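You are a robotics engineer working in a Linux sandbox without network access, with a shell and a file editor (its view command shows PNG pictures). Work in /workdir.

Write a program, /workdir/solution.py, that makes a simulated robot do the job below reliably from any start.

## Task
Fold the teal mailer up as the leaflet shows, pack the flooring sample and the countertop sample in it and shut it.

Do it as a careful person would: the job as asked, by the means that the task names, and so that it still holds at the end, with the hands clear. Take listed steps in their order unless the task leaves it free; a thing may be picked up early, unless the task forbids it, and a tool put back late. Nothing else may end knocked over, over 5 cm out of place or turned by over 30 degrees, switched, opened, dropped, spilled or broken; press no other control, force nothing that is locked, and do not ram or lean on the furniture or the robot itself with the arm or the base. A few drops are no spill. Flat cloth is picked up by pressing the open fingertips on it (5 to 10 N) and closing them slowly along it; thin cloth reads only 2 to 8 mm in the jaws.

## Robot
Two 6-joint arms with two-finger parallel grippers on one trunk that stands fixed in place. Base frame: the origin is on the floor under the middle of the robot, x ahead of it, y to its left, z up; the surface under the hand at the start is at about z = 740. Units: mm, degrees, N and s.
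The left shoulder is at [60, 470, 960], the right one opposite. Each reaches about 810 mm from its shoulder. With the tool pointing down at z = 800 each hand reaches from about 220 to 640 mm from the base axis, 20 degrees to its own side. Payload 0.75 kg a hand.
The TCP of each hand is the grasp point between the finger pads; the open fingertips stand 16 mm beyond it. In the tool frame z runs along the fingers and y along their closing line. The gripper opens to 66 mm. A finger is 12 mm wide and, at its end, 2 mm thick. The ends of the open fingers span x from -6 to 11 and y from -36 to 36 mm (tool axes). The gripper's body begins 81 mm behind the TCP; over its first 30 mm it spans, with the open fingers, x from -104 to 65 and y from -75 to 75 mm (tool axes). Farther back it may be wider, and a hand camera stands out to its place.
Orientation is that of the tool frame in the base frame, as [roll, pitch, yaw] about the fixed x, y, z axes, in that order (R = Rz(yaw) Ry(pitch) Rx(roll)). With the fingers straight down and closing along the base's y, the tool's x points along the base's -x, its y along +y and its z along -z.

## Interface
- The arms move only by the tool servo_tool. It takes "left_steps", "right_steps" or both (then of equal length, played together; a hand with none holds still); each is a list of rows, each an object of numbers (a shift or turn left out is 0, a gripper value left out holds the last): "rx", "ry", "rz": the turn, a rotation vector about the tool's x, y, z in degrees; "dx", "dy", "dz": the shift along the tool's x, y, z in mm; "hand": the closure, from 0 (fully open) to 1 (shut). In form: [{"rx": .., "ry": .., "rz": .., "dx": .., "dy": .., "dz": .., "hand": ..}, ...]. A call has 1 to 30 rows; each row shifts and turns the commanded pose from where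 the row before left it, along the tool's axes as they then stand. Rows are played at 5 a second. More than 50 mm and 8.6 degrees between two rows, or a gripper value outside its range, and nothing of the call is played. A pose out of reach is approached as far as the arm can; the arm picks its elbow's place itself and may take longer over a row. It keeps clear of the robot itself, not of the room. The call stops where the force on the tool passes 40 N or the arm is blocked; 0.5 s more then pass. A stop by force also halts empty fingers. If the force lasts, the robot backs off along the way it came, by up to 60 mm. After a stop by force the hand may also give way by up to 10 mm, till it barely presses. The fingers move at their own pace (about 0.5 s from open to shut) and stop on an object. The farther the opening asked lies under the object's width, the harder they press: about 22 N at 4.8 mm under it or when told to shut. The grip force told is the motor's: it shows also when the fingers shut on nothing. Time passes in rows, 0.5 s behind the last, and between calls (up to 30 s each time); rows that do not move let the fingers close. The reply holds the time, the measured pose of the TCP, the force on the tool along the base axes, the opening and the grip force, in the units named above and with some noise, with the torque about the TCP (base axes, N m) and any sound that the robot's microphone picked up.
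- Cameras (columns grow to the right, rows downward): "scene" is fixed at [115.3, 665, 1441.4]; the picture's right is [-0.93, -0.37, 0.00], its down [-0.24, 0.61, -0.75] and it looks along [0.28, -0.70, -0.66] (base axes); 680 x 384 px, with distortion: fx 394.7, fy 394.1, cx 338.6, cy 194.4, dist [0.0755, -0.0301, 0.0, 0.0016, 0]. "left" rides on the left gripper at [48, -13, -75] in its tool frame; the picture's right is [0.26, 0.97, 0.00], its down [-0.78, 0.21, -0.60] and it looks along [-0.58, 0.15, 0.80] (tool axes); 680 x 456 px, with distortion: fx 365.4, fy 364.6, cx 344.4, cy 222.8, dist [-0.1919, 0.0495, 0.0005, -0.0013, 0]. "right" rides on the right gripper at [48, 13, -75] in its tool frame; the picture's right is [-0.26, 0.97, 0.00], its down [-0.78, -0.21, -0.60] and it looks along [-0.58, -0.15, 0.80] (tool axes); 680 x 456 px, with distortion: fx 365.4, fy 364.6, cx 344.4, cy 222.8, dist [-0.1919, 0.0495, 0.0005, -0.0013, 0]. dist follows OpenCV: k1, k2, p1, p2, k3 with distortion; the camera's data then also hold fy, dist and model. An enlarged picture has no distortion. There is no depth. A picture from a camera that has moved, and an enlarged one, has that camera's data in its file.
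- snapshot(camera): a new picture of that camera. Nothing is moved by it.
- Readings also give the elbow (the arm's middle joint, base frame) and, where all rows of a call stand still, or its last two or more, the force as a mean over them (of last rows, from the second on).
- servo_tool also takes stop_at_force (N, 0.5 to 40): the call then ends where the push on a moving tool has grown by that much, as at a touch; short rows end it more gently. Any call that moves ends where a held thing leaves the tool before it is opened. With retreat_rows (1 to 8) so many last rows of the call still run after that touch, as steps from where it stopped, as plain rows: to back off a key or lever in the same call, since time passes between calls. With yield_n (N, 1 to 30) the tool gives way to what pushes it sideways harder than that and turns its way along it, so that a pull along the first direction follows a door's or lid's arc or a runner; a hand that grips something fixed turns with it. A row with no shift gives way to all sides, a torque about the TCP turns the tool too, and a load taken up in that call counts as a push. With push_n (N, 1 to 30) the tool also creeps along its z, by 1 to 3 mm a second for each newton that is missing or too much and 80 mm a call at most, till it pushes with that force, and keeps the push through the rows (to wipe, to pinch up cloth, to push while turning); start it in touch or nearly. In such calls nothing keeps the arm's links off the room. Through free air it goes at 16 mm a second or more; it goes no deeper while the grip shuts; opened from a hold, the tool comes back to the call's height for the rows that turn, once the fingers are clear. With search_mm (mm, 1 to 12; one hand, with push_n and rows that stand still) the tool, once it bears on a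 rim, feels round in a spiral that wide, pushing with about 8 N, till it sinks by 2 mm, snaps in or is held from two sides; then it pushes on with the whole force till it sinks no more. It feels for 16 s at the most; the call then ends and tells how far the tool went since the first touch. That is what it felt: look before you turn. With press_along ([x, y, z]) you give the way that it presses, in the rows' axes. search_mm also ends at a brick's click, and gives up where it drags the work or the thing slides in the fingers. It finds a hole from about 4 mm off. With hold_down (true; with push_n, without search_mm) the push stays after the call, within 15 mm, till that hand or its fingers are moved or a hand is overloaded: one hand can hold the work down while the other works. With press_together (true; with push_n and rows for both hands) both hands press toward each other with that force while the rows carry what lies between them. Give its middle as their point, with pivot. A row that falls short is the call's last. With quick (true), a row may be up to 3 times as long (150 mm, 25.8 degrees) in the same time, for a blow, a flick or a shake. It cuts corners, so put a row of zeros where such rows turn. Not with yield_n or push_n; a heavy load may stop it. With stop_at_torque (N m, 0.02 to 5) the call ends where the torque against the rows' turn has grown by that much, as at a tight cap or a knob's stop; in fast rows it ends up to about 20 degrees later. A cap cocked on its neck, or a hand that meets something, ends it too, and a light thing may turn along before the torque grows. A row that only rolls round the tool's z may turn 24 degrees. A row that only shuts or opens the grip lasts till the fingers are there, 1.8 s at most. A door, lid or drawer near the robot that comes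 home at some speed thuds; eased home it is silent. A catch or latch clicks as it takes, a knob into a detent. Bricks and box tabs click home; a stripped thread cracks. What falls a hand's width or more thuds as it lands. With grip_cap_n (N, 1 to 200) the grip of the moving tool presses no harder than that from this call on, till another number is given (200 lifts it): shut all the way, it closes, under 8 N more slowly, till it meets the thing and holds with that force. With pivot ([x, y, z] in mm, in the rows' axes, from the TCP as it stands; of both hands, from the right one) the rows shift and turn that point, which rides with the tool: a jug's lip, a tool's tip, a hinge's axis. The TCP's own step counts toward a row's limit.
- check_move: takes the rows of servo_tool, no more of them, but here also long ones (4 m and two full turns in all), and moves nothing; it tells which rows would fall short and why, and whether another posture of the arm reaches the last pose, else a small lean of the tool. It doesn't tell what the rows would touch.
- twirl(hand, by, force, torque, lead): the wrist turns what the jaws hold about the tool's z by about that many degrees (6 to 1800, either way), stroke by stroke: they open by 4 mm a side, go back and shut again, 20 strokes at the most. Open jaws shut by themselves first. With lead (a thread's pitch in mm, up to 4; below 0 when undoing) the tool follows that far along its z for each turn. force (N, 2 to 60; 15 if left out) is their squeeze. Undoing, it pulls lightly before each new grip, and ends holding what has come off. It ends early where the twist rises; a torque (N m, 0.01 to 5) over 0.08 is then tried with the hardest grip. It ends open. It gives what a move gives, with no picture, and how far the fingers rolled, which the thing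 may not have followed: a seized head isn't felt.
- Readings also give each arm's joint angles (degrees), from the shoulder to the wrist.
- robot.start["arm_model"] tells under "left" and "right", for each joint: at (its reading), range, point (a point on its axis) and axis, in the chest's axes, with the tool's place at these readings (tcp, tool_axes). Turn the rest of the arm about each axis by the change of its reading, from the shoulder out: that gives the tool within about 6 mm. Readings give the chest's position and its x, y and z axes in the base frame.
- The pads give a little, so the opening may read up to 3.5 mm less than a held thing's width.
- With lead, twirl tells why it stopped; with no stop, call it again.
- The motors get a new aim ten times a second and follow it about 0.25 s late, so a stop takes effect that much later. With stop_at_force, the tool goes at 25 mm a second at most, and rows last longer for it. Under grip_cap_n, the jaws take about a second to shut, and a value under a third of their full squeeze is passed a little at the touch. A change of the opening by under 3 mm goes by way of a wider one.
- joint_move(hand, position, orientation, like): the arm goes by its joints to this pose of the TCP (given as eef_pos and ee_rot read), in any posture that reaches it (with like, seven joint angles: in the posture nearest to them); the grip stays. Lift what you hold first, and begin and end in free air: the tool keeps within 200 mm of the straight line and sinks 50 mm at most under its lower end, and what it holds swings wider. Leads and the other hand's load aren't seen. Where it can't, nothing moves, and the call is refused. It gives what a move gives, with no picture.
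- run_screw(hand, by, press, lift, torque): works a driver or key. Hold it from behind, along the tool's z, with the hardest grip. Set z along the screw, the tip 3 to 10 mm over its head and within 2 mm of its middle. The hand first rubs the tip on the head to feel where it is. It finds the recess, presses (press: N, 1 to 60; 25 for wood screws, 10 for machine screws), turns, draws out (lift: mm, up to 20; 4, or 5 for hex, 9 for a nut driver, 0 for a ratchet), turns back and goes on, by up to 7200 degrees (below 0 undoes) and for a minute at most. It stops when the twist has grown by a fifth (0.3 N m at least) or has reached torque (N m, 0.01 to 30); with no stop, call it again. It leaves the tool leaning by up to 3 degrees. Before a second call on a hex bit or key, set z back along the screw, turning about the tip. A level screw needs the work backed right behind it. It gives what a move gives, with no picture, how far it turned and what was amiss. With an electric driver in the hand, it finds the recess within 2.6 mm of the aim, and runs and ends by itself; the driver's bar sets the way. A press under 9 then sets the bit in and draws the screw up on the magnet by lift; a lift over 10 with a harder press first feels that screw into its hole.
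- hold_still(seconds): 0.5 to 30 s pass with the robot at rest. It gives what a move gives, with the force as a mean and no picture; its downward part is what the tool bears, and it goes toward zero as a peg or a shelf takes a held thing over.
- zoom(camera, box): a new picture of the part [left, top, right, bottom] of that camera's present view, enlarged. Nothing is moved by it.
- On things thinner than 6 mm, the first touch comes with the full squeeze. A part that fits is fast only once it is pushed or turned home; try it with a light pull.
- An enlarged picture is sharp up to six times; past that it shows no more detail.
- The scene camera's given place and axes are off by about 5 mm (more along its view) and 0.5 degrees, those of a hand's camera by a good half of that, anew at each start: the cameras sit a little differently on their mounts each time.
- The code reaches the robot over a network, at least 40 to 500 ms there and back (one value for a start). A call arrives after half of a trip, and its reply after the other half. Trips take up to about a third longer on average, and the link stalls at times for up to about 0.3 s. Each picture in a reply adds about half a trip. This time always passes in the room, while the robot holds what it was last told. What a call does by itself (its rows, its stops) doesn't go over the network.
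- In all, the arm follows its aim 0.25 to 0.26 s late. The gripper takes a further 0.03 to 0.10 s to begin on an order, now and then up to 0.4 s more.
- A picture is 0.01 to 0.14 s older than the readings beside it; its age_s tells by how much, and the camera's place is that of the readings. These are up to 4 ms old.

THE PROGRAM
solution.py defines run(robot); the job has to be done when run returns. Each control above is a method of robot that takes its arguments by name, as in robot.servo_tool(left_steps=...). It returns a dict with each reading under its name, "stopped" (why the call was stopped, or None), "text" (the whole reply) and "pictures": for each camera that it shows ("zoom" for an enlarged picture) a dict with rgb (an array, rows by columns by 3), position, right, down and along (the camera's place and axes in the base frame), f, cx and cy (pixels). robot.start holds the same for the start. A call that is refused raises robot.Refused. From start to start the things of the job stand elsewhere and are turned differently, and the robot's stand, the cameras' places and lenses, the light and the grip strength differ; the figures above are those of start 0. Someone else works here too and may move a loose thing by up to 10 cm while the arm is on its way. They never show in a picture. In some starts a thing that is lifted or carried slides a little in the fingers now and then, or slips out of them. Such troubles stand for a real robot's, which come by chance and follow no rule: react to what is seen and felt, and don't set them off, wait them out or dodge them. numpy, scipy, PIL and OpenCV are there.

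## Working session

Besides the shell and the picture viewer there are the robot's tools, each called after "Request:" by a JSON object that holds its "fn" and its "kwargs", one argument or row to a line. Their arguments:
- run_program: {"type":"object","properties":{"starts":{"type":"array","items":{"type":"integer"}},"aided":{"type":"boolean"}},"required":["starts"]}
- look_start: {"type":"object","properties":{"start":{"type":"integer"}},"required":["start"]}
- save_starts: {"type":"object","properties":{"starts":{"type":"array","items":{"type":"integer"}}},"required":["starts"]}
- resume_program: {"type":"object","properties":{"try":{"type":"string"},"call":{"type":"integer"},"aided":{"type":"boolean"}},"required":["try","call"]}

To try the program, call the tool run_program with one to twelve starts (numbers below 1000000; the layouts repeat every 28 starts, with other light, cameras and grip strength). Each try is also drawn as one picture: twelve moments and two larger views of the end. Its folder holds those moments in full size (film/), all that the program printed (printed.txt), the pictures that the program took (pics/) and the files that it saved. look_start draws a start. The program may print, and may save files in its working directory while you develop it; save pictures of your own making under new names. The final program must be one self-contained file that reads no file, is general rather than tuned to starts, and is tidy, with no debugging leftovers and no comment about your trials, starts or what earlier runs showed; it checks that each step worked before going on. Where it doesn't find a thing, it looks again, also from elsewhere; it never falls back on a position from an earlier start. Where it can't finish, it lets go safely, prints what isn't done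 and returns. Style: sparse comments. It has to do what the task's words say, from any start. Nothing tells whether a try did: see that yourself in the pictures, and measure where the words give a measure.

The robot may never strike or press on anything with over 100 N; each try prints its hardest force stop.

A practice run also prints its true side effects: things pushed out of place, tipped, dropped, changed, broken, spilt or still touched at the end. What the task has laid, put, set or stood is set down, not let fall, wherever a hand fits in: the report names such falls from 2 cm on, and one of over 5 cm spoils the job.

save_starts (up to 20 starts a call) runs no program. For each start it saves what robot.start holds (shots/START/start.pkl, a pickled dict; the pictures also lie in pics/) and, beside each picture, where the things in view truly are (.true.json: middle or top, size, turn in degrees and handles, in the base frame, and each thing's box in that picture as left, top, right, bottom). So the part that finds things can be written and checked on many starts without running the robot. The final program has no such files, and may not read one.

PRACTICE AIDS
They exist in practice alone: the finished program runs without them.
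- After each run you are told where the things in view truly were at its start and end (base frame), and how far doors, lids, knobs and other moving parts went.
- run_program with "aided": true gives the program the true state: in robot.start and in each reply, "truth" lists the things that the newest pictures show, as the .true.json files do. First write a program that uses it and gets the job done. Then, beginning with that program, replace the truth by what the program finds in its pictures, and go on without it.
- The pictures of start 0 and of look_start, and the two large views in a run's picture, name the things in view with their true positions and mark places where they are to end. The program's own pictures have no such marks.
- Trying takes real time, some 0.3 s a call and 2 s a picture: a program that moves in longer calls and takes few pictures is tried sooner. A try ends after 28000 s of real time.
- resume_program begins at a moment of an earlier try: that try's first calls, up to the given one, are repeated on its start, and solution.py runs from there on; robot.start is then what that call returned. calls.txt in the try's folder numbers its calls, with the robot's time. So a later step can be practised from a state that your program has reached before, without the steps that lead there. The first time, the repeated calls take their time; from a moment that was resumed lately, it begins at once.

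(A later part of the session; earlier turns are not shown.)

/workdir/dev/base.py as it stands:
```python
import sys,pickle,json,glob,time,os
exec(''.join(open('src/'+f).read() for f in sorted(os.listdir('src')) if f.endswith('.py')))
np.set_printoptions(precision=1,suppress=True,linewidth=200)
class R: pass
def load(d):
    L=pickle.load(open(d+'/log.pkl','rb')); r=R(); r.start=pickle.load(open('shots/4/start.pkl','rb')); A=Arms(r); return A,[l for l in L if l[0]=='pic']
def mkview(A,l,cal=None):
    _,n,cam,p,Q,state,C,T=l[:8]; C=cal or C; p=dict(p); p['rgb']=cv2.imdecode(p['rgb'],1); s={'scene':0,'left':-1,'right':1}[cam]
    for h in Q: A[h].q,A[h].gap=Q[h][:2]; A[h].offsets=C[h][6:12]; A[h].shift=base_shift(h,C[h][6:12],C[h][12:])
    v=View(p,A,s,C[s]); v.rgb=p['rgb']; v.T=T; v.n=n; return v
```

View /workdir/dev/t1.png

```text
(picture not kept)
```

View /workdir/dev/t.png

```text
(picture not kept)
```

```bash
cd /workdir && python3 dev/lg.py '082_start4[067]' e | cut -c1-170
```

```text
== 082_start40
1 t0 M?  -> [0 finding the mailer]
53 t82 M322,-44,741/-92/0  -> [1 making room]
   56 floor >find_sample 403,-407,126 true 402,-410,-54 1 0.00
   60 count >find_sample 358,530,0 true 360,273,92 0 0.00
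   62 count >find_sample 303,525,0 true 360,273,92 0 0.00
   65 count >find_sample 359,273,93 true 360,273,92 1 0.00
   67 count e_room>grasp 358,273,92 true 360,273,92 1 0.00
   71 count e_room>grasp 357,274,92 true 360,273,92 1 0.00
87 t161 M322,-44,741/-92/0  -> [2 right back ear]
161 t265 M309,8,742/-88/0  -> [3 left back ear]
216 t350 M312,4,742/-90/0  -> [4 front wall]
   259 !! the flap slipped off the finger fold_front>pry
   337 fold_front>fold  stopped in row 15 (left hand): the force on the tool passed 
   339 !! an arm was stopped: stopped in row 15 (left hand): the force on the tool passed its limit  fold_front>fold>halt>sync
   347 fold_front>look -0.3,0.5,-0.2 hits 487 0.89 f 122/82
   385 fold_front>stands>look 0.2,0.4,-0.8 hits 492 0.90 Rfe -2/-24 Lfe -2/-24
385 t634 M336,14,742/-57/0  -> [5 right front ear]
   389 d_upright>still_there>look 0.3,0.9,-0.8 hits 366 0.91 Rfe -3/-24 Lfe -2/-24
   401 front_ear>bring>slide>look 0.5,-0.5,-0.0 hits 506 0.95 Rfe -5/-24 Lfe -2/-24
   405 old_front>still_there>look 1.0,-1.3,-0.1 hits 332 0.92 Rfe -5/-24 Lfe -2/-24
   419 fold_front_ear>look -0.1,-0.7,-0.3 hits 501 0.96 Lfe -2/-24
419 t706 M318,0,742/-90/0  -> [6 left front ear]
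   423 old_front>still_there>look -0.6,0.3,-0.2 hits 372 0.97 Lfe -1/-24
437 t749 M318,-3,742/-91/0  -> [7 prying the right side flap]
467 t792 M318,4,742/-91/0  -> [8 prying the left side flap]
499 t839 M319,-3,742/-91/0  -> [9 back wall]
   529 !! the mailer was lost from sight raise_back_wall>stands>look
== 082_start46
1 t0 M?  -> [0 finding the mailer]
53 t89 M284,-19,741/-60/0  -> [1 making room]
   56 floor >find_sample 428,-365,117 true 427,-374,117 1 0.00
   60 count >find_sample 291,406,94 true 293,401,93 1 0.00
64 t139 M284,-19,741/-60/0  -> [2 right back ear]
140 t254 M309,0,742/-88/0  -> [3 left back ear]
206 t357 M311,-8,742/-90/0  -> [4 front wall]
   284 fold_front>stands>look -0.5,0.2,0.1 hits 477 0.94 Rfe 3/-29 Lfe 1/-29
284 t497 M348,10,742/-52/0  -> [5 right front ear]
   288 d_upright>still_there>look -0.3,0.7,0.2 hits 329 0.90 Rfe 2/-29 Lfe 1/-29
   301 front_ear>bring>slide>look -0.3,0.4,-0.1 hits 523 0.92 Rfe 2/-29 Lfe 1/-29
   305 old_front>still_there>look -0.1,0.5,-0.2 hits 358 0.80 Rfe 2/-29 Lfe 0/-29
   319 fold_front_ear>look -0.5,0.7,0.1 hits 530 0.94 Lfe 0/-29
319 t578 M314,-9,742/-89/0  -> [6 left front ear]
   323 old_front>still_there>look -0.3,1.1,0.1 hits 323 0.94 Lfe -0/-29
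337 t625 M314,-7,742/-89/0  -> [7 prying the right side flap]
368 t672 M314,-2,742/-89/0  -> [8 prying the left side flap]
402 t724 M314,-7,742/-88/0  -> [9 back wall]
434 t785 M312,18,742/-75/0  -> [10 leaning the lid back]
442 t808 M312,19,742/-75/0  -> [11 right side wall]
   481 fold_right_side>fold_side>roll_side click, click 
   497 old_side>look_at_side>look -1.2,1.0,0.2 hits 226 0.91 Rfe 102/90 Rbe 101/90
497 t926 M314,17,742/-75/0  -> [12 left side wall]
   559 fold_left_side>fold_side>roll_side click, click 
   577 old_side>look_at_side>look 0.0,-0.1,-0.7 hits 247 0.92 Lfe 100/90
585 t1109 M340,-5,741/-88/0  -> [13 packing the samples]
   587 floor pack>grasp 427,-364,117 true 427,-374,117 1 0.00
   591 floor pack>grasp 428,-365,117 true 427,-374,117 1 0.00
   603 !! the flooring sample is not in the fingers pack>lay_in>set_down>settle
   638 floor >find_sample 294,-554,90 true 346,-77,93 0 0.00
   640 floor >find_sample 234,-494,90 true 346,-77,93 0 0.00
   643 floor >find_sample 270,-522,0 true 346,-77,93 0 0.00
   645 floor >find_sample 330,-582,90 true 346,-77,93 0 0.00
   648 floor >find_sample 262,-530,0 true 346,-77,93 0 0.00
   650 floor >find_sample 202,-475,40 true 346,-77,93 0 0.00
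   653 floor >find_sample 222,-522,0 true 346,-77,93 0 0.00
   655 floor >find_sample 162,-582,0 true 346,-77,93 0 0.00
   659 floor >find_sample 294,402,90 true 346,-77,93 0 0.00
   661 floor >find_sample 294,412,90 true 346,-77,93 0 0.00
   664 floor >find_sample 294,402,90 true 346,-77,93 0 0.00
   666 floor >find_sample 294,412,90 true 346,-77,93 0 0.00
   669 floor >find_sample 294,402,90 true 346,-77,93 0 0.00
   671 floor >find_sample 294,412,90 true 346,-77,93 0 0.00
   674 floor >find_sample 286,402,90 true 346,-77,93 0 0.00
   676 floor >find_sample 291,402,90 true 346,-77,93 0 0.00
   677 !! the flooring sample was not found pack>locate>find_sample>rest
== 082_start47
1 t0 M?  -> [0 finding the mailer]
53 t81 M255,-82,741/-111/0  -> [1 making room]
   56 floor >find_sample 455,-334,153 true 454,-344,153 1 0.00
   60 count >find_sample 350,323,77 true 351,316,77 1 0.00
64 t131 M255,-82,741/-111/0  -> [2 right back ear]
142 t238 M314,-8,742/-89/0  -> [3 left back ear]
202 t326 M315,-12,741/-90/0  -> [4 front wall]
   278 fold_front>stands>look 0.4,-1.4,0.1 hits 466 0.92 Rfe -3/-22 Lfe -3/-22
278 t457 M346,11,742/-53/0  -> [5 right front ear]
   282 d_upright>still_there>look 0.9,-2.1,0.0 hits 400 0.93 Rfe -3/-22 Lfe -4/-22
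   295 front_ear>bring>slide>look 0.7,-0.7,0.0 hits 432 0.93 Rfe -3/-22 Lfe -3/-22
   299 old_front>still_there>look 0.6,-0.8,-0.0 hits 417 0.92 Rfe -3/-22 Lfe -2/-22
   313 fold_front_ear>look 0.2,-1.5,0.5 hits 441 0.93 Lfe -1/-22
313 t531 M318,-9,742/-90/0  -> [6 left front ear]
   317 old_front>still_there>look -0.1,-0.8,0.5 hits 334 0.93 Lfe -0/-22
331 t577 M320,-11,742/-90/0  -> [7 prying the right side flap]
400 t674 M319,-5,742/-91/0  -> [8 prying the left side flap]
433 t720 M319,-7,742/-91/0  -> [9 back wall]
464 t775 M311,17,742/-74/0  -> [10 leaning the lid back]
   472 lean_lid_back>look 0.5,-3.1,-0.2 hits 440 0.99
472 t798 M310,18,742/-74/0  -> [11 right side wall]
   534 old_side>look_at_side>look 0.6,-1.4,0.2 hits 320 0.94 Rr 53/37 Ri 55/70
   571 old_side>look_at_side>look 0.9,-1.7,0.8 hits 309 0.95 Rr 56/38 Ri 54/70 Lbe 91/77
   610 old_side>look_at_side>look 1.6,-1.3,0.4 hits 338 0.97 Rfe 100/90 Rbe 101/90 Rr 57/36 Ri 53/72 Lbe 91/75
   647 old_side>look_at_side>look 1.5,-1.6,0.2 hits 334 0.95 Rr 53/36 Ri 57/72 Lbe 91/73
   684 old_side>look_at_side>look 1.3,-1.2,0.8 hits 338 0.97 Rr 53/36 Ri 57/72 Lbe 91/72
   684 !! could not lock the right side wall old_right_side>fold_side>look_at_side>look
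```

```bash
cd /workdir && python3 dev/lg.py 082_start40 m 499 530 | cut -c1-190; python3 dev/lg.py 082_start40 f 510 530 | cut -c1-200; python3 dev/lg.py 082_start40 m 300 350 | cut -c1-170
```

```text
== 082_start40
499 t839 M319,-3,742/-91/0  -> [9 back wall]
500 e_back_wall>hold_front R(53,-58,138 e-1,-0,0 F6,-3,1 g42.1) M319,-3,742/-91/0 f=88 Rfe=100 Rbe=102 Rr=-1 Ri=10 Lfe=100 Lbe=91 Li=10  
504 e_back_wall>hold_front R(40,-57,50 e-0,1,-1 F5,-1,4 g42.1) M319,-3,742/-91/0   
505 wall>hold_front>settle R(39,-58,52 e-1,-1,1 F1,-0,-5 g42.1) M319,-3,742/-91/0   
506 k_wall>hold_front>grip R(38,-59,52 e-2,-2,1 F-1,-0,-0 g2.6) M318,-2,742/-91/0   
507 _wall>hold_front>press R(39,-60,52 e1,-1,-0 F-0,3,23 g2.5) M317,-2,742/-91/0   
508 >hold_front>press>calm R(39,-60,52 e1,-1,-0 F1,0,11 g2.5) M317,-2,742/-91/0   
509 raise_back_wall>carry R(27,-51,53 e0,1,-1 F6,-5,2 g2.7) M314,23,742/-76/0   
510 back_wall>carry>settle R(26,-51,53 e-0,1,-0 F-1,0,-6 g2.7) M313,24,742/-75/0   
511 raise_back_wall>press R(39,-59,52 e1,-1,-1 F-3,4,18 g2.5) M313,23,742/-75/0   
512 e_back_wall>press>calm R(39,-59,52 e1,-1,-1 F1,-1,10 g2.4) M313,23,742/-75/0   
516 ck_wall>haul_back_wall L(-88,97,38 e-1,2,-3 F-9,-10,3 g30.4) M313,23,742/-75/0   
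517 >haul_back_wall>settle L(-86,95,42 e1,-0,1 F-2,-2,-5 g30.4) M313,23,742/-75/0   
518 >haul_back_wall>settle L(-86,96,43 e1,0,2 F10,10,-4 g30.4) M313,23,742/-75/0   
519 >haul_back_wall>settle L(-88,94,38 e-1,-1,-3 F-4,-4,2 g30.4) M313,23,742/-75/0   
520 ll>haul_back_wall>grip L(-88,93,37 e-1,-2,-4 F0,1,4 g2.0) M313,23,742/-75/0 Lbe=89  
521 ck_wall>haul_back_wall L(-88,47,51 e0,34,19 F8,6,4 g2.0) M312,23,741/-75/0 b=58  
522 ck_wall>haul_back_wall L(-88,20,36 e0,7,3 F-5,6,18 g1.5) M312,23,741/-75/0 b=92  
523 ll>haul_back_wall>calm L(-88,20,36 e0,7,3 F-2,5,13 g1.5) M312,23,741/-75/0   
   529 !! the mailer was lost from sight raise_back_wall>stands>look
== 082_start40
   515 raise_back_wall>look -0.4,-0.2,-0.5 hits 213 0.99
   526 aise_back_wall>stands>look -1.1,2.5,-0.4 hits 30 0.94
   529 aise_back_wall>stands>look -1.3,2.3,-0.5 hits 30 0.94
   529 !! the mailer was lost from sight raise_back_wall>stands>look
== 082_start40
300 fold_front>pry>skim R(55,-128,0 e-0,-1,-3 F3,-6,2 g66.1) M335,11,742/-57/0 f=1 Rbe=102 Lbe=92  
301 fold_front>pry>skim R(56,-128,1 e1,-0,-3 F1,-4,-1 g66.1) M335,11,742/-57/0   
302 fold_front>pry>skim R(56,-126,2 e0,-2,-2 F2,-6,2 g66.1) M335,11,742/-57/0   
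303 fold_front>pry>skim R(55,-124,1 e0,-1,-3 F3,-6,2 g66.1) M335,11,742/-57/0   
304 fold_front>pry>skim R(55,-122,1 e0,-1,-3 F2,-7,2 g66.1) M335,11,742/-57/0   
305 fold_front>pry>skim R(54,-119,1 e-1,-1,-3 F3,-6,3 g66.1) M337,13,742/-57/0   
306 fold_front>pry>land R(55,-118,0 e-0,-0,-2 F2,-7,4 g66.1) M337,14,742/-57/0   
307 fold_front>pry>land R(55,-118,0 e-0,-0,-1 F5,-12,8 g66.1) M338,14,742/-57/0   
308 fold_front>pry>land R(55,-118,0 e0,-0,0 F-2,3,23 g66.1) M338,14,742/-57/0   
309 fold_front>pry R(55,-56,3 e-0,-0,-1 F3,-8,21 g65.6) M338,14,742/-57/0   
310 fold_front>pry R(55,-54,3 e-0,-2,-1 F3,-13,24 g64.5) M338,15,742/-57/0   
311 fold_front>pry R(54,-54,3 e-0,0,0 F4,-13,23 g64.5) M338,15,742/-57/0 f=14  
312 fold_front>pry R(55,-53,3 e0,1,0 F4,-14,23 g64.1) M339,15,741/-57/0 f=23  
313 fold_front>pry R(55,-54,81 e0,0,-2 F-3,8,-2 g66.0) M339,15,742/-57/0 f=7  
314 fold_front>pry>grip R(55,-55,80 e1,-0,-2 F-4,9,-3 g66.0) M339,15,742/-57/0   
315 nt>hold_floor>press_on L(-49,23,87 e-1,-1,-3 F-6,0,3 g0.0) M339,15,742/-57/0   
319 nt>hold_floor>press_on L(-50,23,6 e-2,-1,-2 F0,-1,3 g0.0) M340,17,741/-58/0   
320 ld_floor>press_on>land L(-50,23,5 e-2,-1,-0 F-6,-2,10 g0.0) M340,17,741/-58/0   
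321 ld_floor>press_on>land L(-49,23,5 e-1,-1,2 F-11,-3,14 g0.0) M341,17,741/-58/0 Lbe=93  
322 ld_floor>press_on>land L(-48,23,4 e1,0,-0 F7,2,25 g0.0) M341,16,741/-58/0   
323 _front>hold_floor>calm L(-49,23,5 e0,1,-0 F6,-0,16 g0.0) M341,16,741/-58/0   
324 fold_front>fold R(58,-131,3 e3,-1,-2 F-1,1,2 g66.0) M341,16,741/-58/0   
325 fold_front>fold>skim R(57,-131,1 e2,-2,-1 F2,-2,11 g66.0) M341,16,741/-58/0   
326 fold_front>fold>skim R(57,-131,1 e2,-3,-1 F6,-13,9 g66.0) M341,16,741/-58/0   
327 fold_front>fold>skim R(56,-129,1 e1,-3,-1 F3,-11,8 g66.0) M341,16,741/-58/0   
328 fold_front>fold>skim R(55,-128,1 e0,-3,-2 F4,-11,7 g66.0) M341,16,741/-58/0   
329 fold_front>fold>skim R(55,-126,1 e0,-3,-2 F3,-11,7 g66.0) M341,16,741/-58/0   
330 fold_front>fold>skim R(55,-126,1 e0,-4,-2 F2,-10,8 g66.0) M341,16,741/-58/0   
331 fold_front>fold>skim R(56,-122,1 e1,-1,-3 F2,-6,3 g66.0) M341,16,741/-58/0   
332 fold_front>fold R(56,-80,44 e1,-50,-4 F4,-13,3 g66.0) M346,20,741/-56/0 f=57  
333 fold_front>fold R(57,-23,46 e2,7,-2 F2,-11,4 g66.0) M346,20,741/-56/0 f=119  
337 fold_front>fold R(57,-14,33 e2,-1,1 F-2,7,4 g65.9) M348,22,741/-55/0 f=143 Rfe=-17 Lfe=-17 stopped in row 15 (left hand): the force on the tool passed its limit at 40
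338 d_front>fold>halt>sync M348,22,741/-55/0 Rfe=-15 Lfe=-15  
339 d_front>fold>halt>sync M348,23,741/-55/0 f=142 Rfe=-14 Lfe=-14  
   339 !! an arm was stopped: stopped in row 15 (left hand): the force on the tool passed its limit  fold_front>fold>halt>sync
340 front>withdraw>release L(-69,27,51 e-0,1,-2 F8,1,-5 g24.7) M349,24,741/-54/0 f=141 Rfe=-11 Lfe=-11  
341 ld_front>withdraw>lift L(-69,27,129 e0,2,-1 F-1,-1,-5 g24.7) M349,24,741/-54/0   
342 front>withdraw>release R(65,-25,81 e0,0,0 F-3,10,-3 g66.0) M368,32,742/-50/0 f=83 Rfe=-4 Lfe=-4  
343 ld_front>withdraw>lift R(66,-24,132 e1,1,2 F-0,-1,-5 g66.0) M368,32,742/-50/0 f=82  
344 ld_front>withdraw>rest R(218,-181,169 e1,-0,-1 F-1,7,-1 g66.0) L(-214,112,169 e-1,1,-1 F7,3,-1 g64.0) M368,32,742/-50/0   
```

```bash
cd /workdir && python3 dev/pv.py 082_start40 513,514,515,524,525,526
```

```text
(no output)
```

View /workdir/dev/t.png

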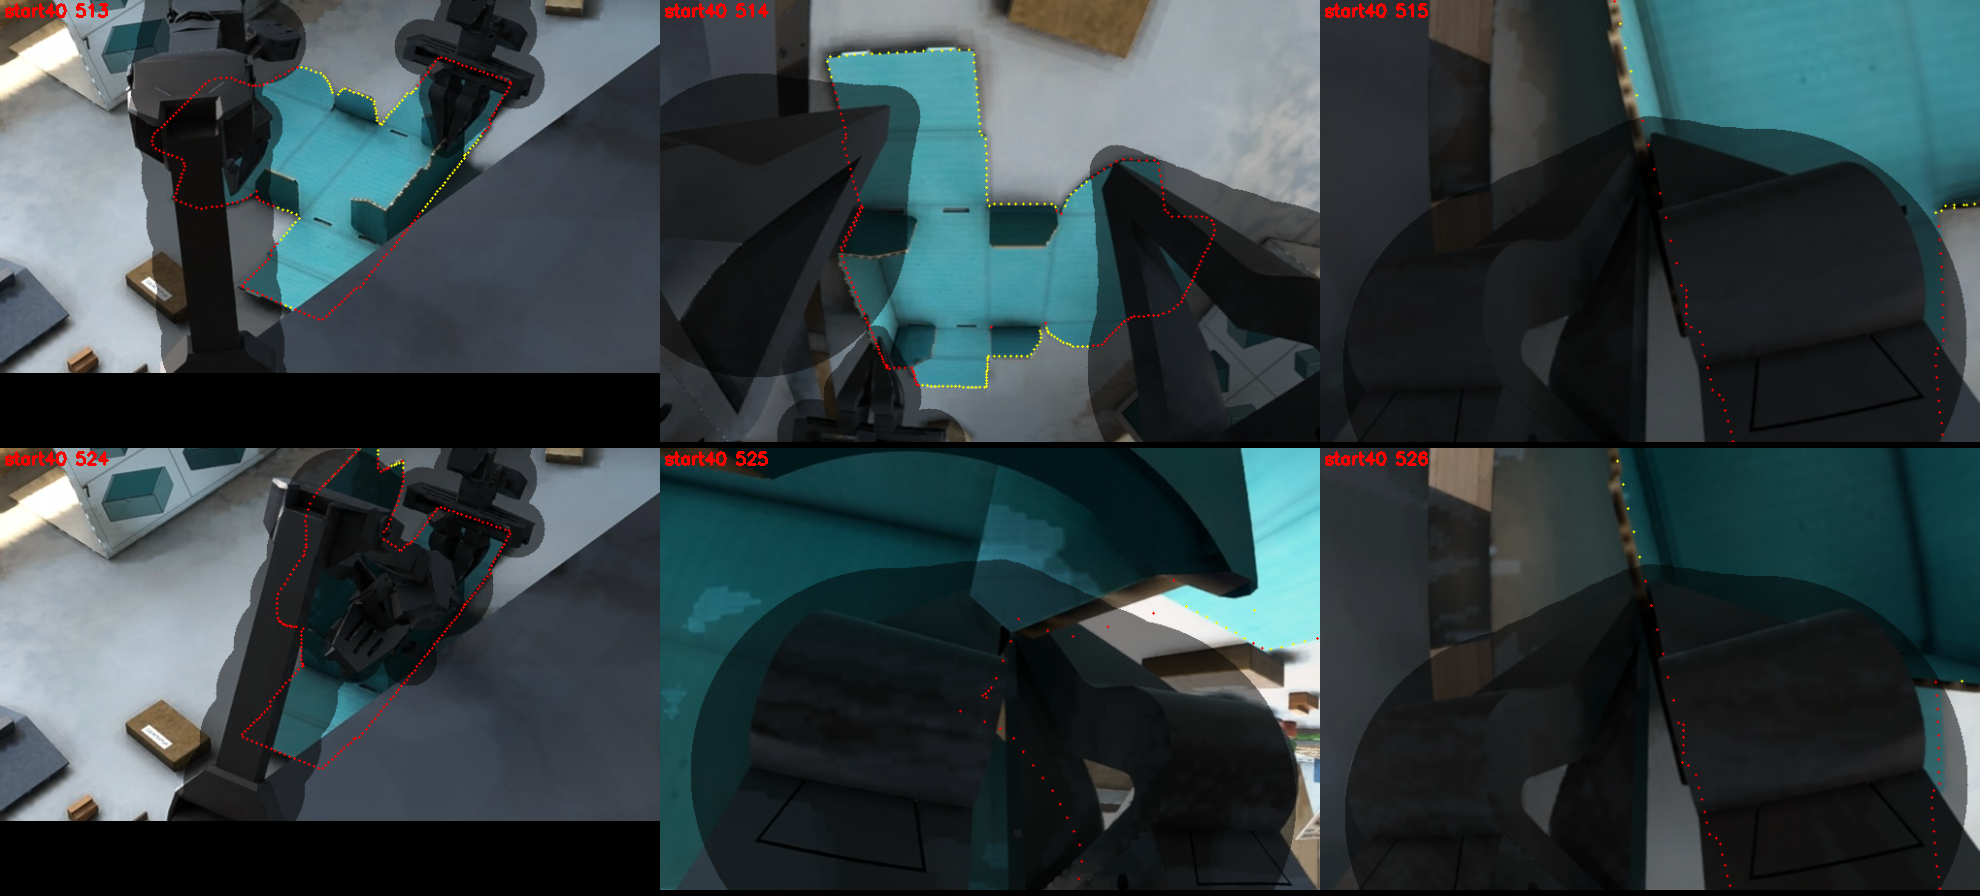

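```bash
cd /workdir && python3 dev/lg.py 082_start47 m 456 572 both | cut -c1-200 | grep -v skim | sed 's/fold_side>//; s/d_side>//' | head -90
```

```text
== 082_start47
456 ck_wall>haul_back_wall R(38,-59,51 e0,-2,-1 F2,0,12 g2.5) L(-89,43,52 e-1,32,16 F7,6,2 g2.0) M312,17,741/-74/0 f=88 b=57 Rfe=101 Rbe=102 Ri=17 Lfe=101 Lbe=90 Li=10  
457 ck_wall>haul_back_wall R(38,-59,51 e-0,-2,-1 F-0,1,10 g2.5) L(-90,16,36 e-2,4,0 F0,7,16 g1.8) M311,17,742/-74/0 b=91 Lbe=89  
458 ll>haul_back_wall>calm R(38,-59,51 e-0,-2,-1 F1,1,11 g2.5) L(-89,16,36 e-2,4,0 F3,5,13 g1.9) M311,17,741/-74/0   
462 aise_back_wall>release R(85,-61,128 e4,-2,-3 F-4,7,-3 g39.3) L(-87,18,35 e-2,4,-0 F1,3,11 g1.9) M311,17,742/-74/0 Lfe=102  
463 raise_back_wall>press R(87,-62,128 e6,-3,-3 F-5,8,-2 g39.3) L(-87,18,35 e1,0,-0 F5,-1,28 g1.8) M311,17,741/-74/0 Lbe=90  
464 e_back_wall>press>calm R(87,-62,128 e6,-3,-3 F-5,7,-2 g39.3) L(-87,18,35 e0,0,-0 F5,0,18 g1.8) M311,17,742/-74/0   
464 t775 M311,17,742/-74/0  -> [10 leaning the lid back]
465 lean_lid_back R(0,34,206 e5,-3,-5 F7,-8,-2 g0.0) L(-87,18,35 e0,-0,-0 F4,1,18 g2.1) M311,17,742/-74/0   
466 lean_lid_back R(-3,176,148 e2,-8,1 F9,-15,-0 g0.0) L(-87,18,35 e-0,-0,-0 F4,1,18 g2.1) M311,17,741/-74/0 l=-57 t=-3  
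467 lean_lid_back R(-2,180,143 e3,-3,-4 F6,-12,1 g0.0) L(-88,18,35 e-0,0,-0 F2,2,18 g2.1) M311,18,741/-74/0 l=-60  
468 lean_lid_back R(97,55,212 e2,-2,-5 F-6,9,1 g0.0) L(-88,18,35 e-0,-0,-0 F3,2,17 g2.1) M311,18,742/-74/0 l=-34 t=-2  
469 an_lid_back>stand_back R(353,-90,215 e3,-1,-5 F-1,8,0 g65.6) L(-88,18,35 e-0,-0,-0 F3,1,17 g2.1) M310,18,742/-74/0   
472 t798 M310,18,742/-74/0  -> [11 right side wall]
473 ht_side>ease_back_wall R(351,-87,215 e3,-2,-5 F-0,5,-1 g65.6) L(-91,21,38 e-0,-1,-1 F4,-1,2 g2.1) M310,18,742/-74/0 b=88  
474 >ease_back_wall>settle R(351,-87,215 e3,-2,-5 F-1,6,-1 g65.6) L(-91,21,38 e-0,-1,-1 F-2,-2,4 g2.1) M310,18,741/-74/0 Lbe=89  
475 >ease_back_wall>settle R(351,-88,215 e3,-2,-5 F-0,5,-1 g65.6) L(-90,22,38 e0,-0,-1 F-4,-4,14 g2.1) M311,18,742/-74/0   
476 >ease_back_wall>settle R(352,-88,215 e3,-3,-5 F-1,5,-1 g65.6) L(-91,22,38 e-1,-0,-0 F3,-1,-0 g2.1) M312,18,742/-74/0   
477 de>ease_back_wall>calm R(352,-88,215 e3,-3,-5 F0,4,-0 g65.6) L(-91,22,38 e-1,-0,-1 F6,-0,7 g2.1) M312,18,741/-74/0   
478 de>lift_side R(242,-12,3 e4,-4,-5 F1,-6,4 g65.6) L(-91,22,38 e-1,-0,-1 F4,-0,6 g2.1) M312,18,741/-74/0   
490 de>lift_side R(124,-9,103 e32,-1,-7 F5,-9,3 g65.5) L(-92,21,37 e-1,-1,-1 F2,-0,6 g2.1) M311,19,741/-74/0 Ro=54 Rr=10 Ri=35  
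491 de>lift_side R(95,-9,107 e3,-1,-3 F5,-7,2 g65.4) L(-92,21,37 e-1,-1,-1 F1,0,6 g2.1) M311,19,741/-74/0 Ro=70  
492 llift_side>wait R(94,-8,107 e2,-0,-3 F3,-5,2 g65.4) L(-92,21,37 e-1,-1,-1 F1,1,6 g2.1) M311,19,741/-74/0 Ro=73 Rr=9 Ri=33  
493 de>lift_side R(239,-13,86 e4,-5,-4 F-2,4,-5 g65.5) L(-92,21,37 e-1,-1,-1 F2,0,6 g2.1) M311,19,742/-74/0 Ro=38 Rr=1 Ri=19  
494 look_at_side R(119,-57,148 e4,-2,-2 F8,-6,-1 g65.5) L(-92,21,37 e-1,-1,-1 F1,0,6 g2.1) M311,19,742/-74/0   
498 de>roll_side R(233,-10,39 e5,-2,-4 F1,-6,3 g65.5) L(-88,20,37 e-1,-1,-1 F2,1,5 g2.1) M311,19,742/-74/0   
499 de>roll_side R(102,-8,61 e7,-0,-5 F8,-7,5 g65.1) L(-89,20,37 e-2,-1,-1 F-1,1,7 g2.1) M310,20,742/-75/0 Ro=91 Rr=14 Ri=33 Lbe=90  
500 _side>roll_side>settle R(93,-9,67 e-2,-1,1 F2,-3,-3 g65.5) L(-89,20,37 e-2,-1,-1 F0,1,8 g2.1) M307,21,742/-76/0 Ri=35 Lbe=92  
501 _side>roll_side>settle R(93,-8,67 e-2,-0,2 F4,-8,6 g65.7) L(-89,20,37 e-2,-1,-1 F-1,1,6 g2.1) M307,21,741/-76/0 Rr=12  
502 de>roll_side R(81,-11,32 e3,-3,-4 F4,-6,3 g32.9) L(-89,20,37 e-2,-1,-1 F-1,0,6 g2.1) M307,21,741/-76/0 Rfe=89 Rbe=89 Ro=88 Rr=70 Ri=81  
503 lroll_side>wait R(80,-11,32 e1,-3,-4 F2,-2,2 g32.9) L(-89,20,37 e-2,-1,-2 F-1,0,6 g2.1) M307,21,741/-76/0 b=89 Ri=80  
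504 de>roll_side R(80,-11,6 e1,-3,-4 F5,-7,3 g30.4) L(-89,20,37 e-2,-1,-2 F-1,0,6 g2.1) M307,20,741/-76/0 Ro=89 Rr=72 Ri=92 Lfe=101  
505 _side>roll_side>settle R(80,-10,7 e1,-2,-3 F-1,-1,-6 g30.5) L(-89,20,37 e-2,-1,-2 F1,0,6 g2.1) M308,20,742/-76/0 Rr=70 Lbe=91  
506 _side>roll_side>settle R(79,-8,10 e-0,-0,-0 F1,-0,-5 g30.5) L(-89,20,37 e-2,-1,-2 F-0,-1,6 g2.1) M309,20,742/-75/0 Rr=69  
507 de>roll_side R(91,-6,13 e0,2,1 F-8,6,-0 g8.7) L(-88,19,37 e-2,-2,-2 F1,-0,5 g2.1) M312,18,742/-73/0 Ro=90 Ri=112 Lbe=88  
508 de>roll_side R(91,-6,13 e0,2,1 F-6,5,-1 g8.7) L(-88,19,37 e-1,-2,-2 F-0,1,6 g2.1) M312,18,742/-73/0   
509 de>roll_side R(91,-2,8 e0,4,2 F3,-3,4 g11.0) L(-88,19,37 e-2,-2,-2 F-1,0,6 g2.1) M314,18,741/-72/0 Rr=67  
510 de>roll_side R(82,-7,8 e3,1,-2 F6,-6,2 g30.2) L(-88,19,37 e-2,-2,-2 F1,-0,6 g2.1) M314,18,741/-72/0 Ro=89 Rr=60 Ri=101  
511 de>roll_side R(92,-9,11 e1,-1,-1 F-11,8,0 g8.5) L(-88,19,36 e-2,-2,-2 F1,-0,4 g2.1) M314,18,742/-72/1 Ro=90 Rr=64 Ri=116  
512 de>roll_side R(92,-9,11 e1,-1,-1 F-9,6,0 g8.5) L(-88,19,36 e-1,-2,-2 F1,1,5 g2.1) M314,18,742/-72/1   
513 de>roll_side R(95,-10,4 e3,-1,-3 F-2,-2,5 g12.0) L(-87,19,36 e-0,-2,-2 F3,0,5 g2.1) M315,16,741/-72/0 Rr=65 Ri=115 Lbe=86  
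514 de>roll_side R(83,-10,6 e4,-2,-4 F8,-6,3 g30.5) L(-87,19,36 e-1,-2,-2 F1,-1,6 g2.1) M315,17,741/-72/0 Ro=89 Rr=59 Ri=102  
515 de>roll_side R(92,-10,9 e1,-2,-3 F-10,8,-1 g8.3) L(-89,19,36 e-2,-2,-2 F1,-0,6 g2.1) M315,19,742/-72/0 Ro=90 Rr=63 Ri=117 Lbe=87  
516 de>roll_side R(92,-10,9 e1,-2,-3 F-9,5,1 g8.3) L(-89,19,36 e-2,-2,-2 F1,-0,6 g2.1) M315,18,742/-72/0   
517 de>roll_side R(95,-10,3 e2,-0,-3 F-4,2,4 g11.6) L(-88,18,36 e-1,-3,-2 F2,-0,4 g2.1) M315,16,741/-72/0 Rr=65 Ri=115 Lbe=86  
518 de>roll_side R(84,-9,6 e5,-1,-4 F7,-7,3 g29.8) L(-88,18,36 e-1,-2,-2 F1,-1,5 g2.1) M315,17,741/-72/0 Ro=89 Rr=59 Ri=102  
519 de>roll_side R(97,-11,78 e5,-2,-3 F0,-1,-5 g19.6) L(-89,19,36 e-2,-2,-2 F1,0,4 g2.1) M322,16,742/-68/0 Ro=55 Rr=40 Ri=70 Lbe=83  
520 de>roll_side R(94,-10,74 e3,-0,-3 F6,-5,2 g0.0) L(-89,19,36 e-2,-2,-2 F0,-1,5 g2.1) M322,16,742/-68/0 Ro=52 Ri=73  
521 _side>roll_side>settle R(91,-8,76 e0,1,-1 F7,-7,1 g0.0) L(-89,19,36 e-2,-2,-2 F0,-1,4 g2.1) M322,16,742/-68/0   
522 _side>roll_side>settle R(90,-10,77 e-0,-0,-0 F1,-1,-4 g0.0) L(-89,19,36 e-2,-2,-2 F1,1,5 g2.1) M322,16,742/-68/0 Ri=72  
523 de>roll_side R(89,-10,68 e-2,0,1 F0,1,21 g0.0) L(-89,19,36 e-2,-2,-2 F0,0,6 g2.1) M322,16,741/-68/0 Rfe=91 Rbe=90 Ri=81  
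524 de>roll_side R(90,-11,78 e-1,-2,-3 F1,-1,-4 g0.0) L(-89,19,36 e-2,-2,-2 F-0,-1,5 g2.1) M322,16,742/-68/0 Ri=71  
525 de>roll_side R(87,-9,76 e-1,1,-1 F2,-2,3 g0.0) L(-89,19,36 e-2,-2,-2 F1,-0,5 g2.1) M322,16,742/-68/0 Rr=41 Ri=73  
526 _side>roll_side>settle R(88,-10,75 e1,-1,-2 F7,-6,1 g0.0) L(-89,19,36 e-2,-2,-2 F0,-1,5 g2.1) M322,16,741/-68/0   
527 _side>roll_side>settle R(88,-11,77 e1,-1,0 F2,-1,-5 g0.0) L(-89,19,36 e-2,-2,-2 F0,-1,5 g2.1) M322,16,742/-68/0 Ri=72  
528 de>roll_side R(86,-10,69 e-2,0,2 F-6,6,27 g0.0) L(-89,19,36 e-2,-2,-2 F-0,-0,5 g2.1) M322,17,741/-68/0 Rfe=95 Rbe=94 Rr=35 Ri=85  
529 de>roll_side R(87,-11,80 e-0,-1,-1 F1,-1,-6 g0.0) L(-89,19,36 e-2,-2,-2 F-1,-1,6 g2.1) M322,16,741/-68/0 b=90 Rr=37 Ri=73  
530 de>roll_side R(92,-8,101 e-1,1,2 F-6,7,-3 g0.0) L(-89,19,36 e-2,-2,-2 F-1,1,6 g2.1) M322,16,742/-68/0 Ri=70  
531 look_at_side R(119,-57,147 e4,-2,-3 F-7,7,-2 g65.8) L(-89,19,36 e-2,-2,-2 F1,0,6 g2.1) M322,17,742/-68/0 l=-33  
535 de>roll_side R(232,-13,36 e4,-5,-7 F1,-7,4 g65.8) L(-93,19,36 e-2,-2,-2 F0,-1,5 g2.1) M322,17,742/-68/0   
536 de>roll_side R(98,-10,60 e3,-2,-6 F3,-8,3 g65.8) L(-93,19,36 e-2,-2,-2 F1,-0,5 g2.1) M322,17,742/-68/0   
537 _side>roll_side>settle R(95,-9,64 e-1,-1,-1 F1,-1,-6 g65.8) L(-93,19,36 e-2,-2,-2 F-1,-2,6 g2.1) M322,17,742/-68/0 Ro=57  
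538 _side>roll_side>settle R(95,-7,67 e-1,1,2 F1,-0,-5 g65.8) L(-93,19,36 e-2,-2,-2 F-1,-0,4 g2.1) M322,17,742/-68/0 Ro=59  
539 de>roll_side R(82,-11,29 e4,-3,-7 F4,-9,3 g33.8) L(-93,19,36 e-2,-2,-3 F0,0,4 g2.1) M320,17,741/-69/0 f=90 Rfe=90 Rbe=90 Ro=88 Rr=53 Ri=101  
540 lroll_side>wait R(81,-10,28 e3,-2,-8 F1,-2,2 g33.8) L(-93,19,36 e-2,-2,-3 F1,-0,5 g2.1) M321,17,741/-69/0 Ri=100  
541 de>roll_side R(81,-9,7 e2,-1,-3 F-0,-1,3 g31.0) L(-93,19,36 e-2,-2,-3 F-0,-1,5 g2.1) M321,17,741/-69/0 Rr=58 Ri=105  
542 _side>roll_side>settle R(82,-9,7 e3,-1,-3 F6,-7,1 g31.0) L(-93,19,36 e-2,-2,-3 F0,-1,5 g2.1) M321,17,742/-69/0 Ri=106  
543 _side>roll_side>settle R(80,-9,9 e1,-1,-1 F5,-8,1 g31.0) L(-93,19,36 e-2,-2,-3 F-1,-1,6 g2.1) M321,17,742/-69/0 Rr=57 Ri=104  
544 de>roll_side R(89,-9,11 e-2,-1,-1 F-9,9,-0 g8.8) L(-94,19,35 e-2,-1,-3 F1,-0,5 g2.1) M324,17,742/-67/0 Ro=90 Rr=63 Ri=117 Lbe=82  
545 de>roll_side R(89,-9,12 e-2,-1,-0 F-8,8,-0 g8.8) L(-94,19,35 e-2,-1,-3 F2,-0,5 g2.1) M324,17,742/-68/0   
546 de>roll_side R(89,-11,4 e-1,-2,-2 F2,-4,3 g11.1) L(-94,19,35 e-2,-1,-3 F1,-0,5 g2.1) M324,17,741/-67/0 Ri=114  
547 de>roll_side R(80,-10,7 e1,-2,-3 F5,-8,1 g30.1) L(-94,19,35 e-2,-1,-3 F0,-0,5 g2.1) M325,17,742/-67/0 Ro=89 Rr=57 Ri=103  
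548 de>roll_side R(90,-9,8 e-1,-1,-4 F-9,9,-0 g8.7) L(-94,20,35 e-3,-1,-3 F-0,0,4 g2.1) M326,17,742/-66/0 Ro=90 Rr=63 Ri=117  
549 de>roll_side R(90,-9,8 e-1,-1,-4 F-8,8,0 g8.7) L(-94,20,35 e-3,-1,-3 F0,0,4 g2.1) M326,17,742/-66/0   
550 de>roll_side R(90,-12,3 e-0,-2,-4 F-1,-1,6 g11.0) L(-94,19,35 e-2,-1,-3 F0,0,4 g2.1) M326,17,741/-67/0 Rr=64 Ri=115  
551 de>roll_side R(82,-10,5 e3,-2,-5 F6,-8,2 g30.3) L(-94,19,35 e-3,-1,-3 F-0,-1,4 g2.1) M326,17,741/-67/0 Ro=89 Rr=59 Ri=103  
552 de>roll_side R(92,-11,7 e1,-3,-5 F-9,10,-1 g8.5) L(-94,19,35 e-2,-1,-3 F2,-0,3 g2.1) M327,16,742/-66/0 Ro=90 Rr=62 Ri=118 Lbe=80  
553 de>roll_side R(92,-11,8 e1,-3,-4 F-8,7,1 g8.5) L(-94,19,35 e-2,-1,-3 F1,0,3 g2.1) M327,16,742/-66/1   
554 de>roll_side R(93,-14,3 e1,-3,-3 F0,-2,5 g11.7) L(-93,19,35 e-2,-2,-3 F2,-1,3 g2.1) M326,15,741/-66/0 Rr=64 Ri=116  
555 de>roll_side R(83,-11,5 e4,-3,-5 F6,-8,2 g29.5) L(-93,19,35 e-2,-2,-3 F0,-1,6 g2.1) M326,16,741/-66/0 Ro=89 Rr=60 Ri=104  
556 de>roll_side R(98,-13,76 e6,-2,-5 F1,-2,-4 g19.9) L(-94,19,35 e-2,-2,-3 F0,-0,3 g2.1) M334,15,743/-62/1 Ro=76 Rr=40 Ri=72 Lbe=77  
557 de>roll_side R(94,-11,71 e4,-1,-6 F5,-6,1 g0.1) L(-94,19,35 e-2,-2,-3 F-0,-0,5 g2.1) M334,16,742/-62/0 Ro=52 Rr=42 Ri=76  
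558 _side>roll_side>settle R(89,-10,76 e-1,1,-1 F7,-8,1 g0.1) L(-94,19,35 e-2,-2,-3 F1,0,5 g2.1) M334,16,742/-62/0 Rr=40 Ri=72  
559 _side>roll_side>settle R(89,-11,79 e-1,-0,2 F0,1,-4 g0.1) L(-94,19,35 e-2,-2,-3 F0,0,3 g2.1) M334,16,742/-62/0 Ri=71  
560 de>roll_side R(89,-10,68 e-1,1,1 F1,-0,19 g0.1) L(-94,19,35 e-2,-2,-3 F1,-0,4 g2.1) M334,16,741/-62/0 Ro=50 Ri=81  
561 de>roll_side R(91,-11,79 e1,-1,-2 F1,-2,-5 g0.1) L(-94,19,35 e-2,-2,-3 F-1,0,4 g2.1) M334,16,742/-62/0 Ri=71  
562 de>roll_side R(87,-10,76 e0,0,-1 F6,-7,2 g0.1) L(-94,19,35 e-2,-2,-3 F0,0,5 g2.1) M334,16,742/-62/0 Ri=73  
563 _side>roll_side>settle R(86,-11,75 e-0,-0,-2 F7,-9,0 g0.1) L(-94,19,35 e-2,-2,-3 F-0,-0,4 g2.1) M334,16,742/-62/0   
564 _side>roll_side>settle R(85,-10,80 e-1,0,3 F-1,2,-4 g0.1) L(-94,19,35 e-2,-2,-3 F0,-0,5 g2.1) M334,16,742/-62/0 Ri=71  
565 de>roll_side R(85,-10,69 e-2,0,2 F-1,2,23 g0.1) L(-94,19,35 e-2,-2,-3 F1,-0,4 g2.1) M334,16,741/-62/0 Rfe=91 Rbe=91 Rr=37 Ri=83  
```

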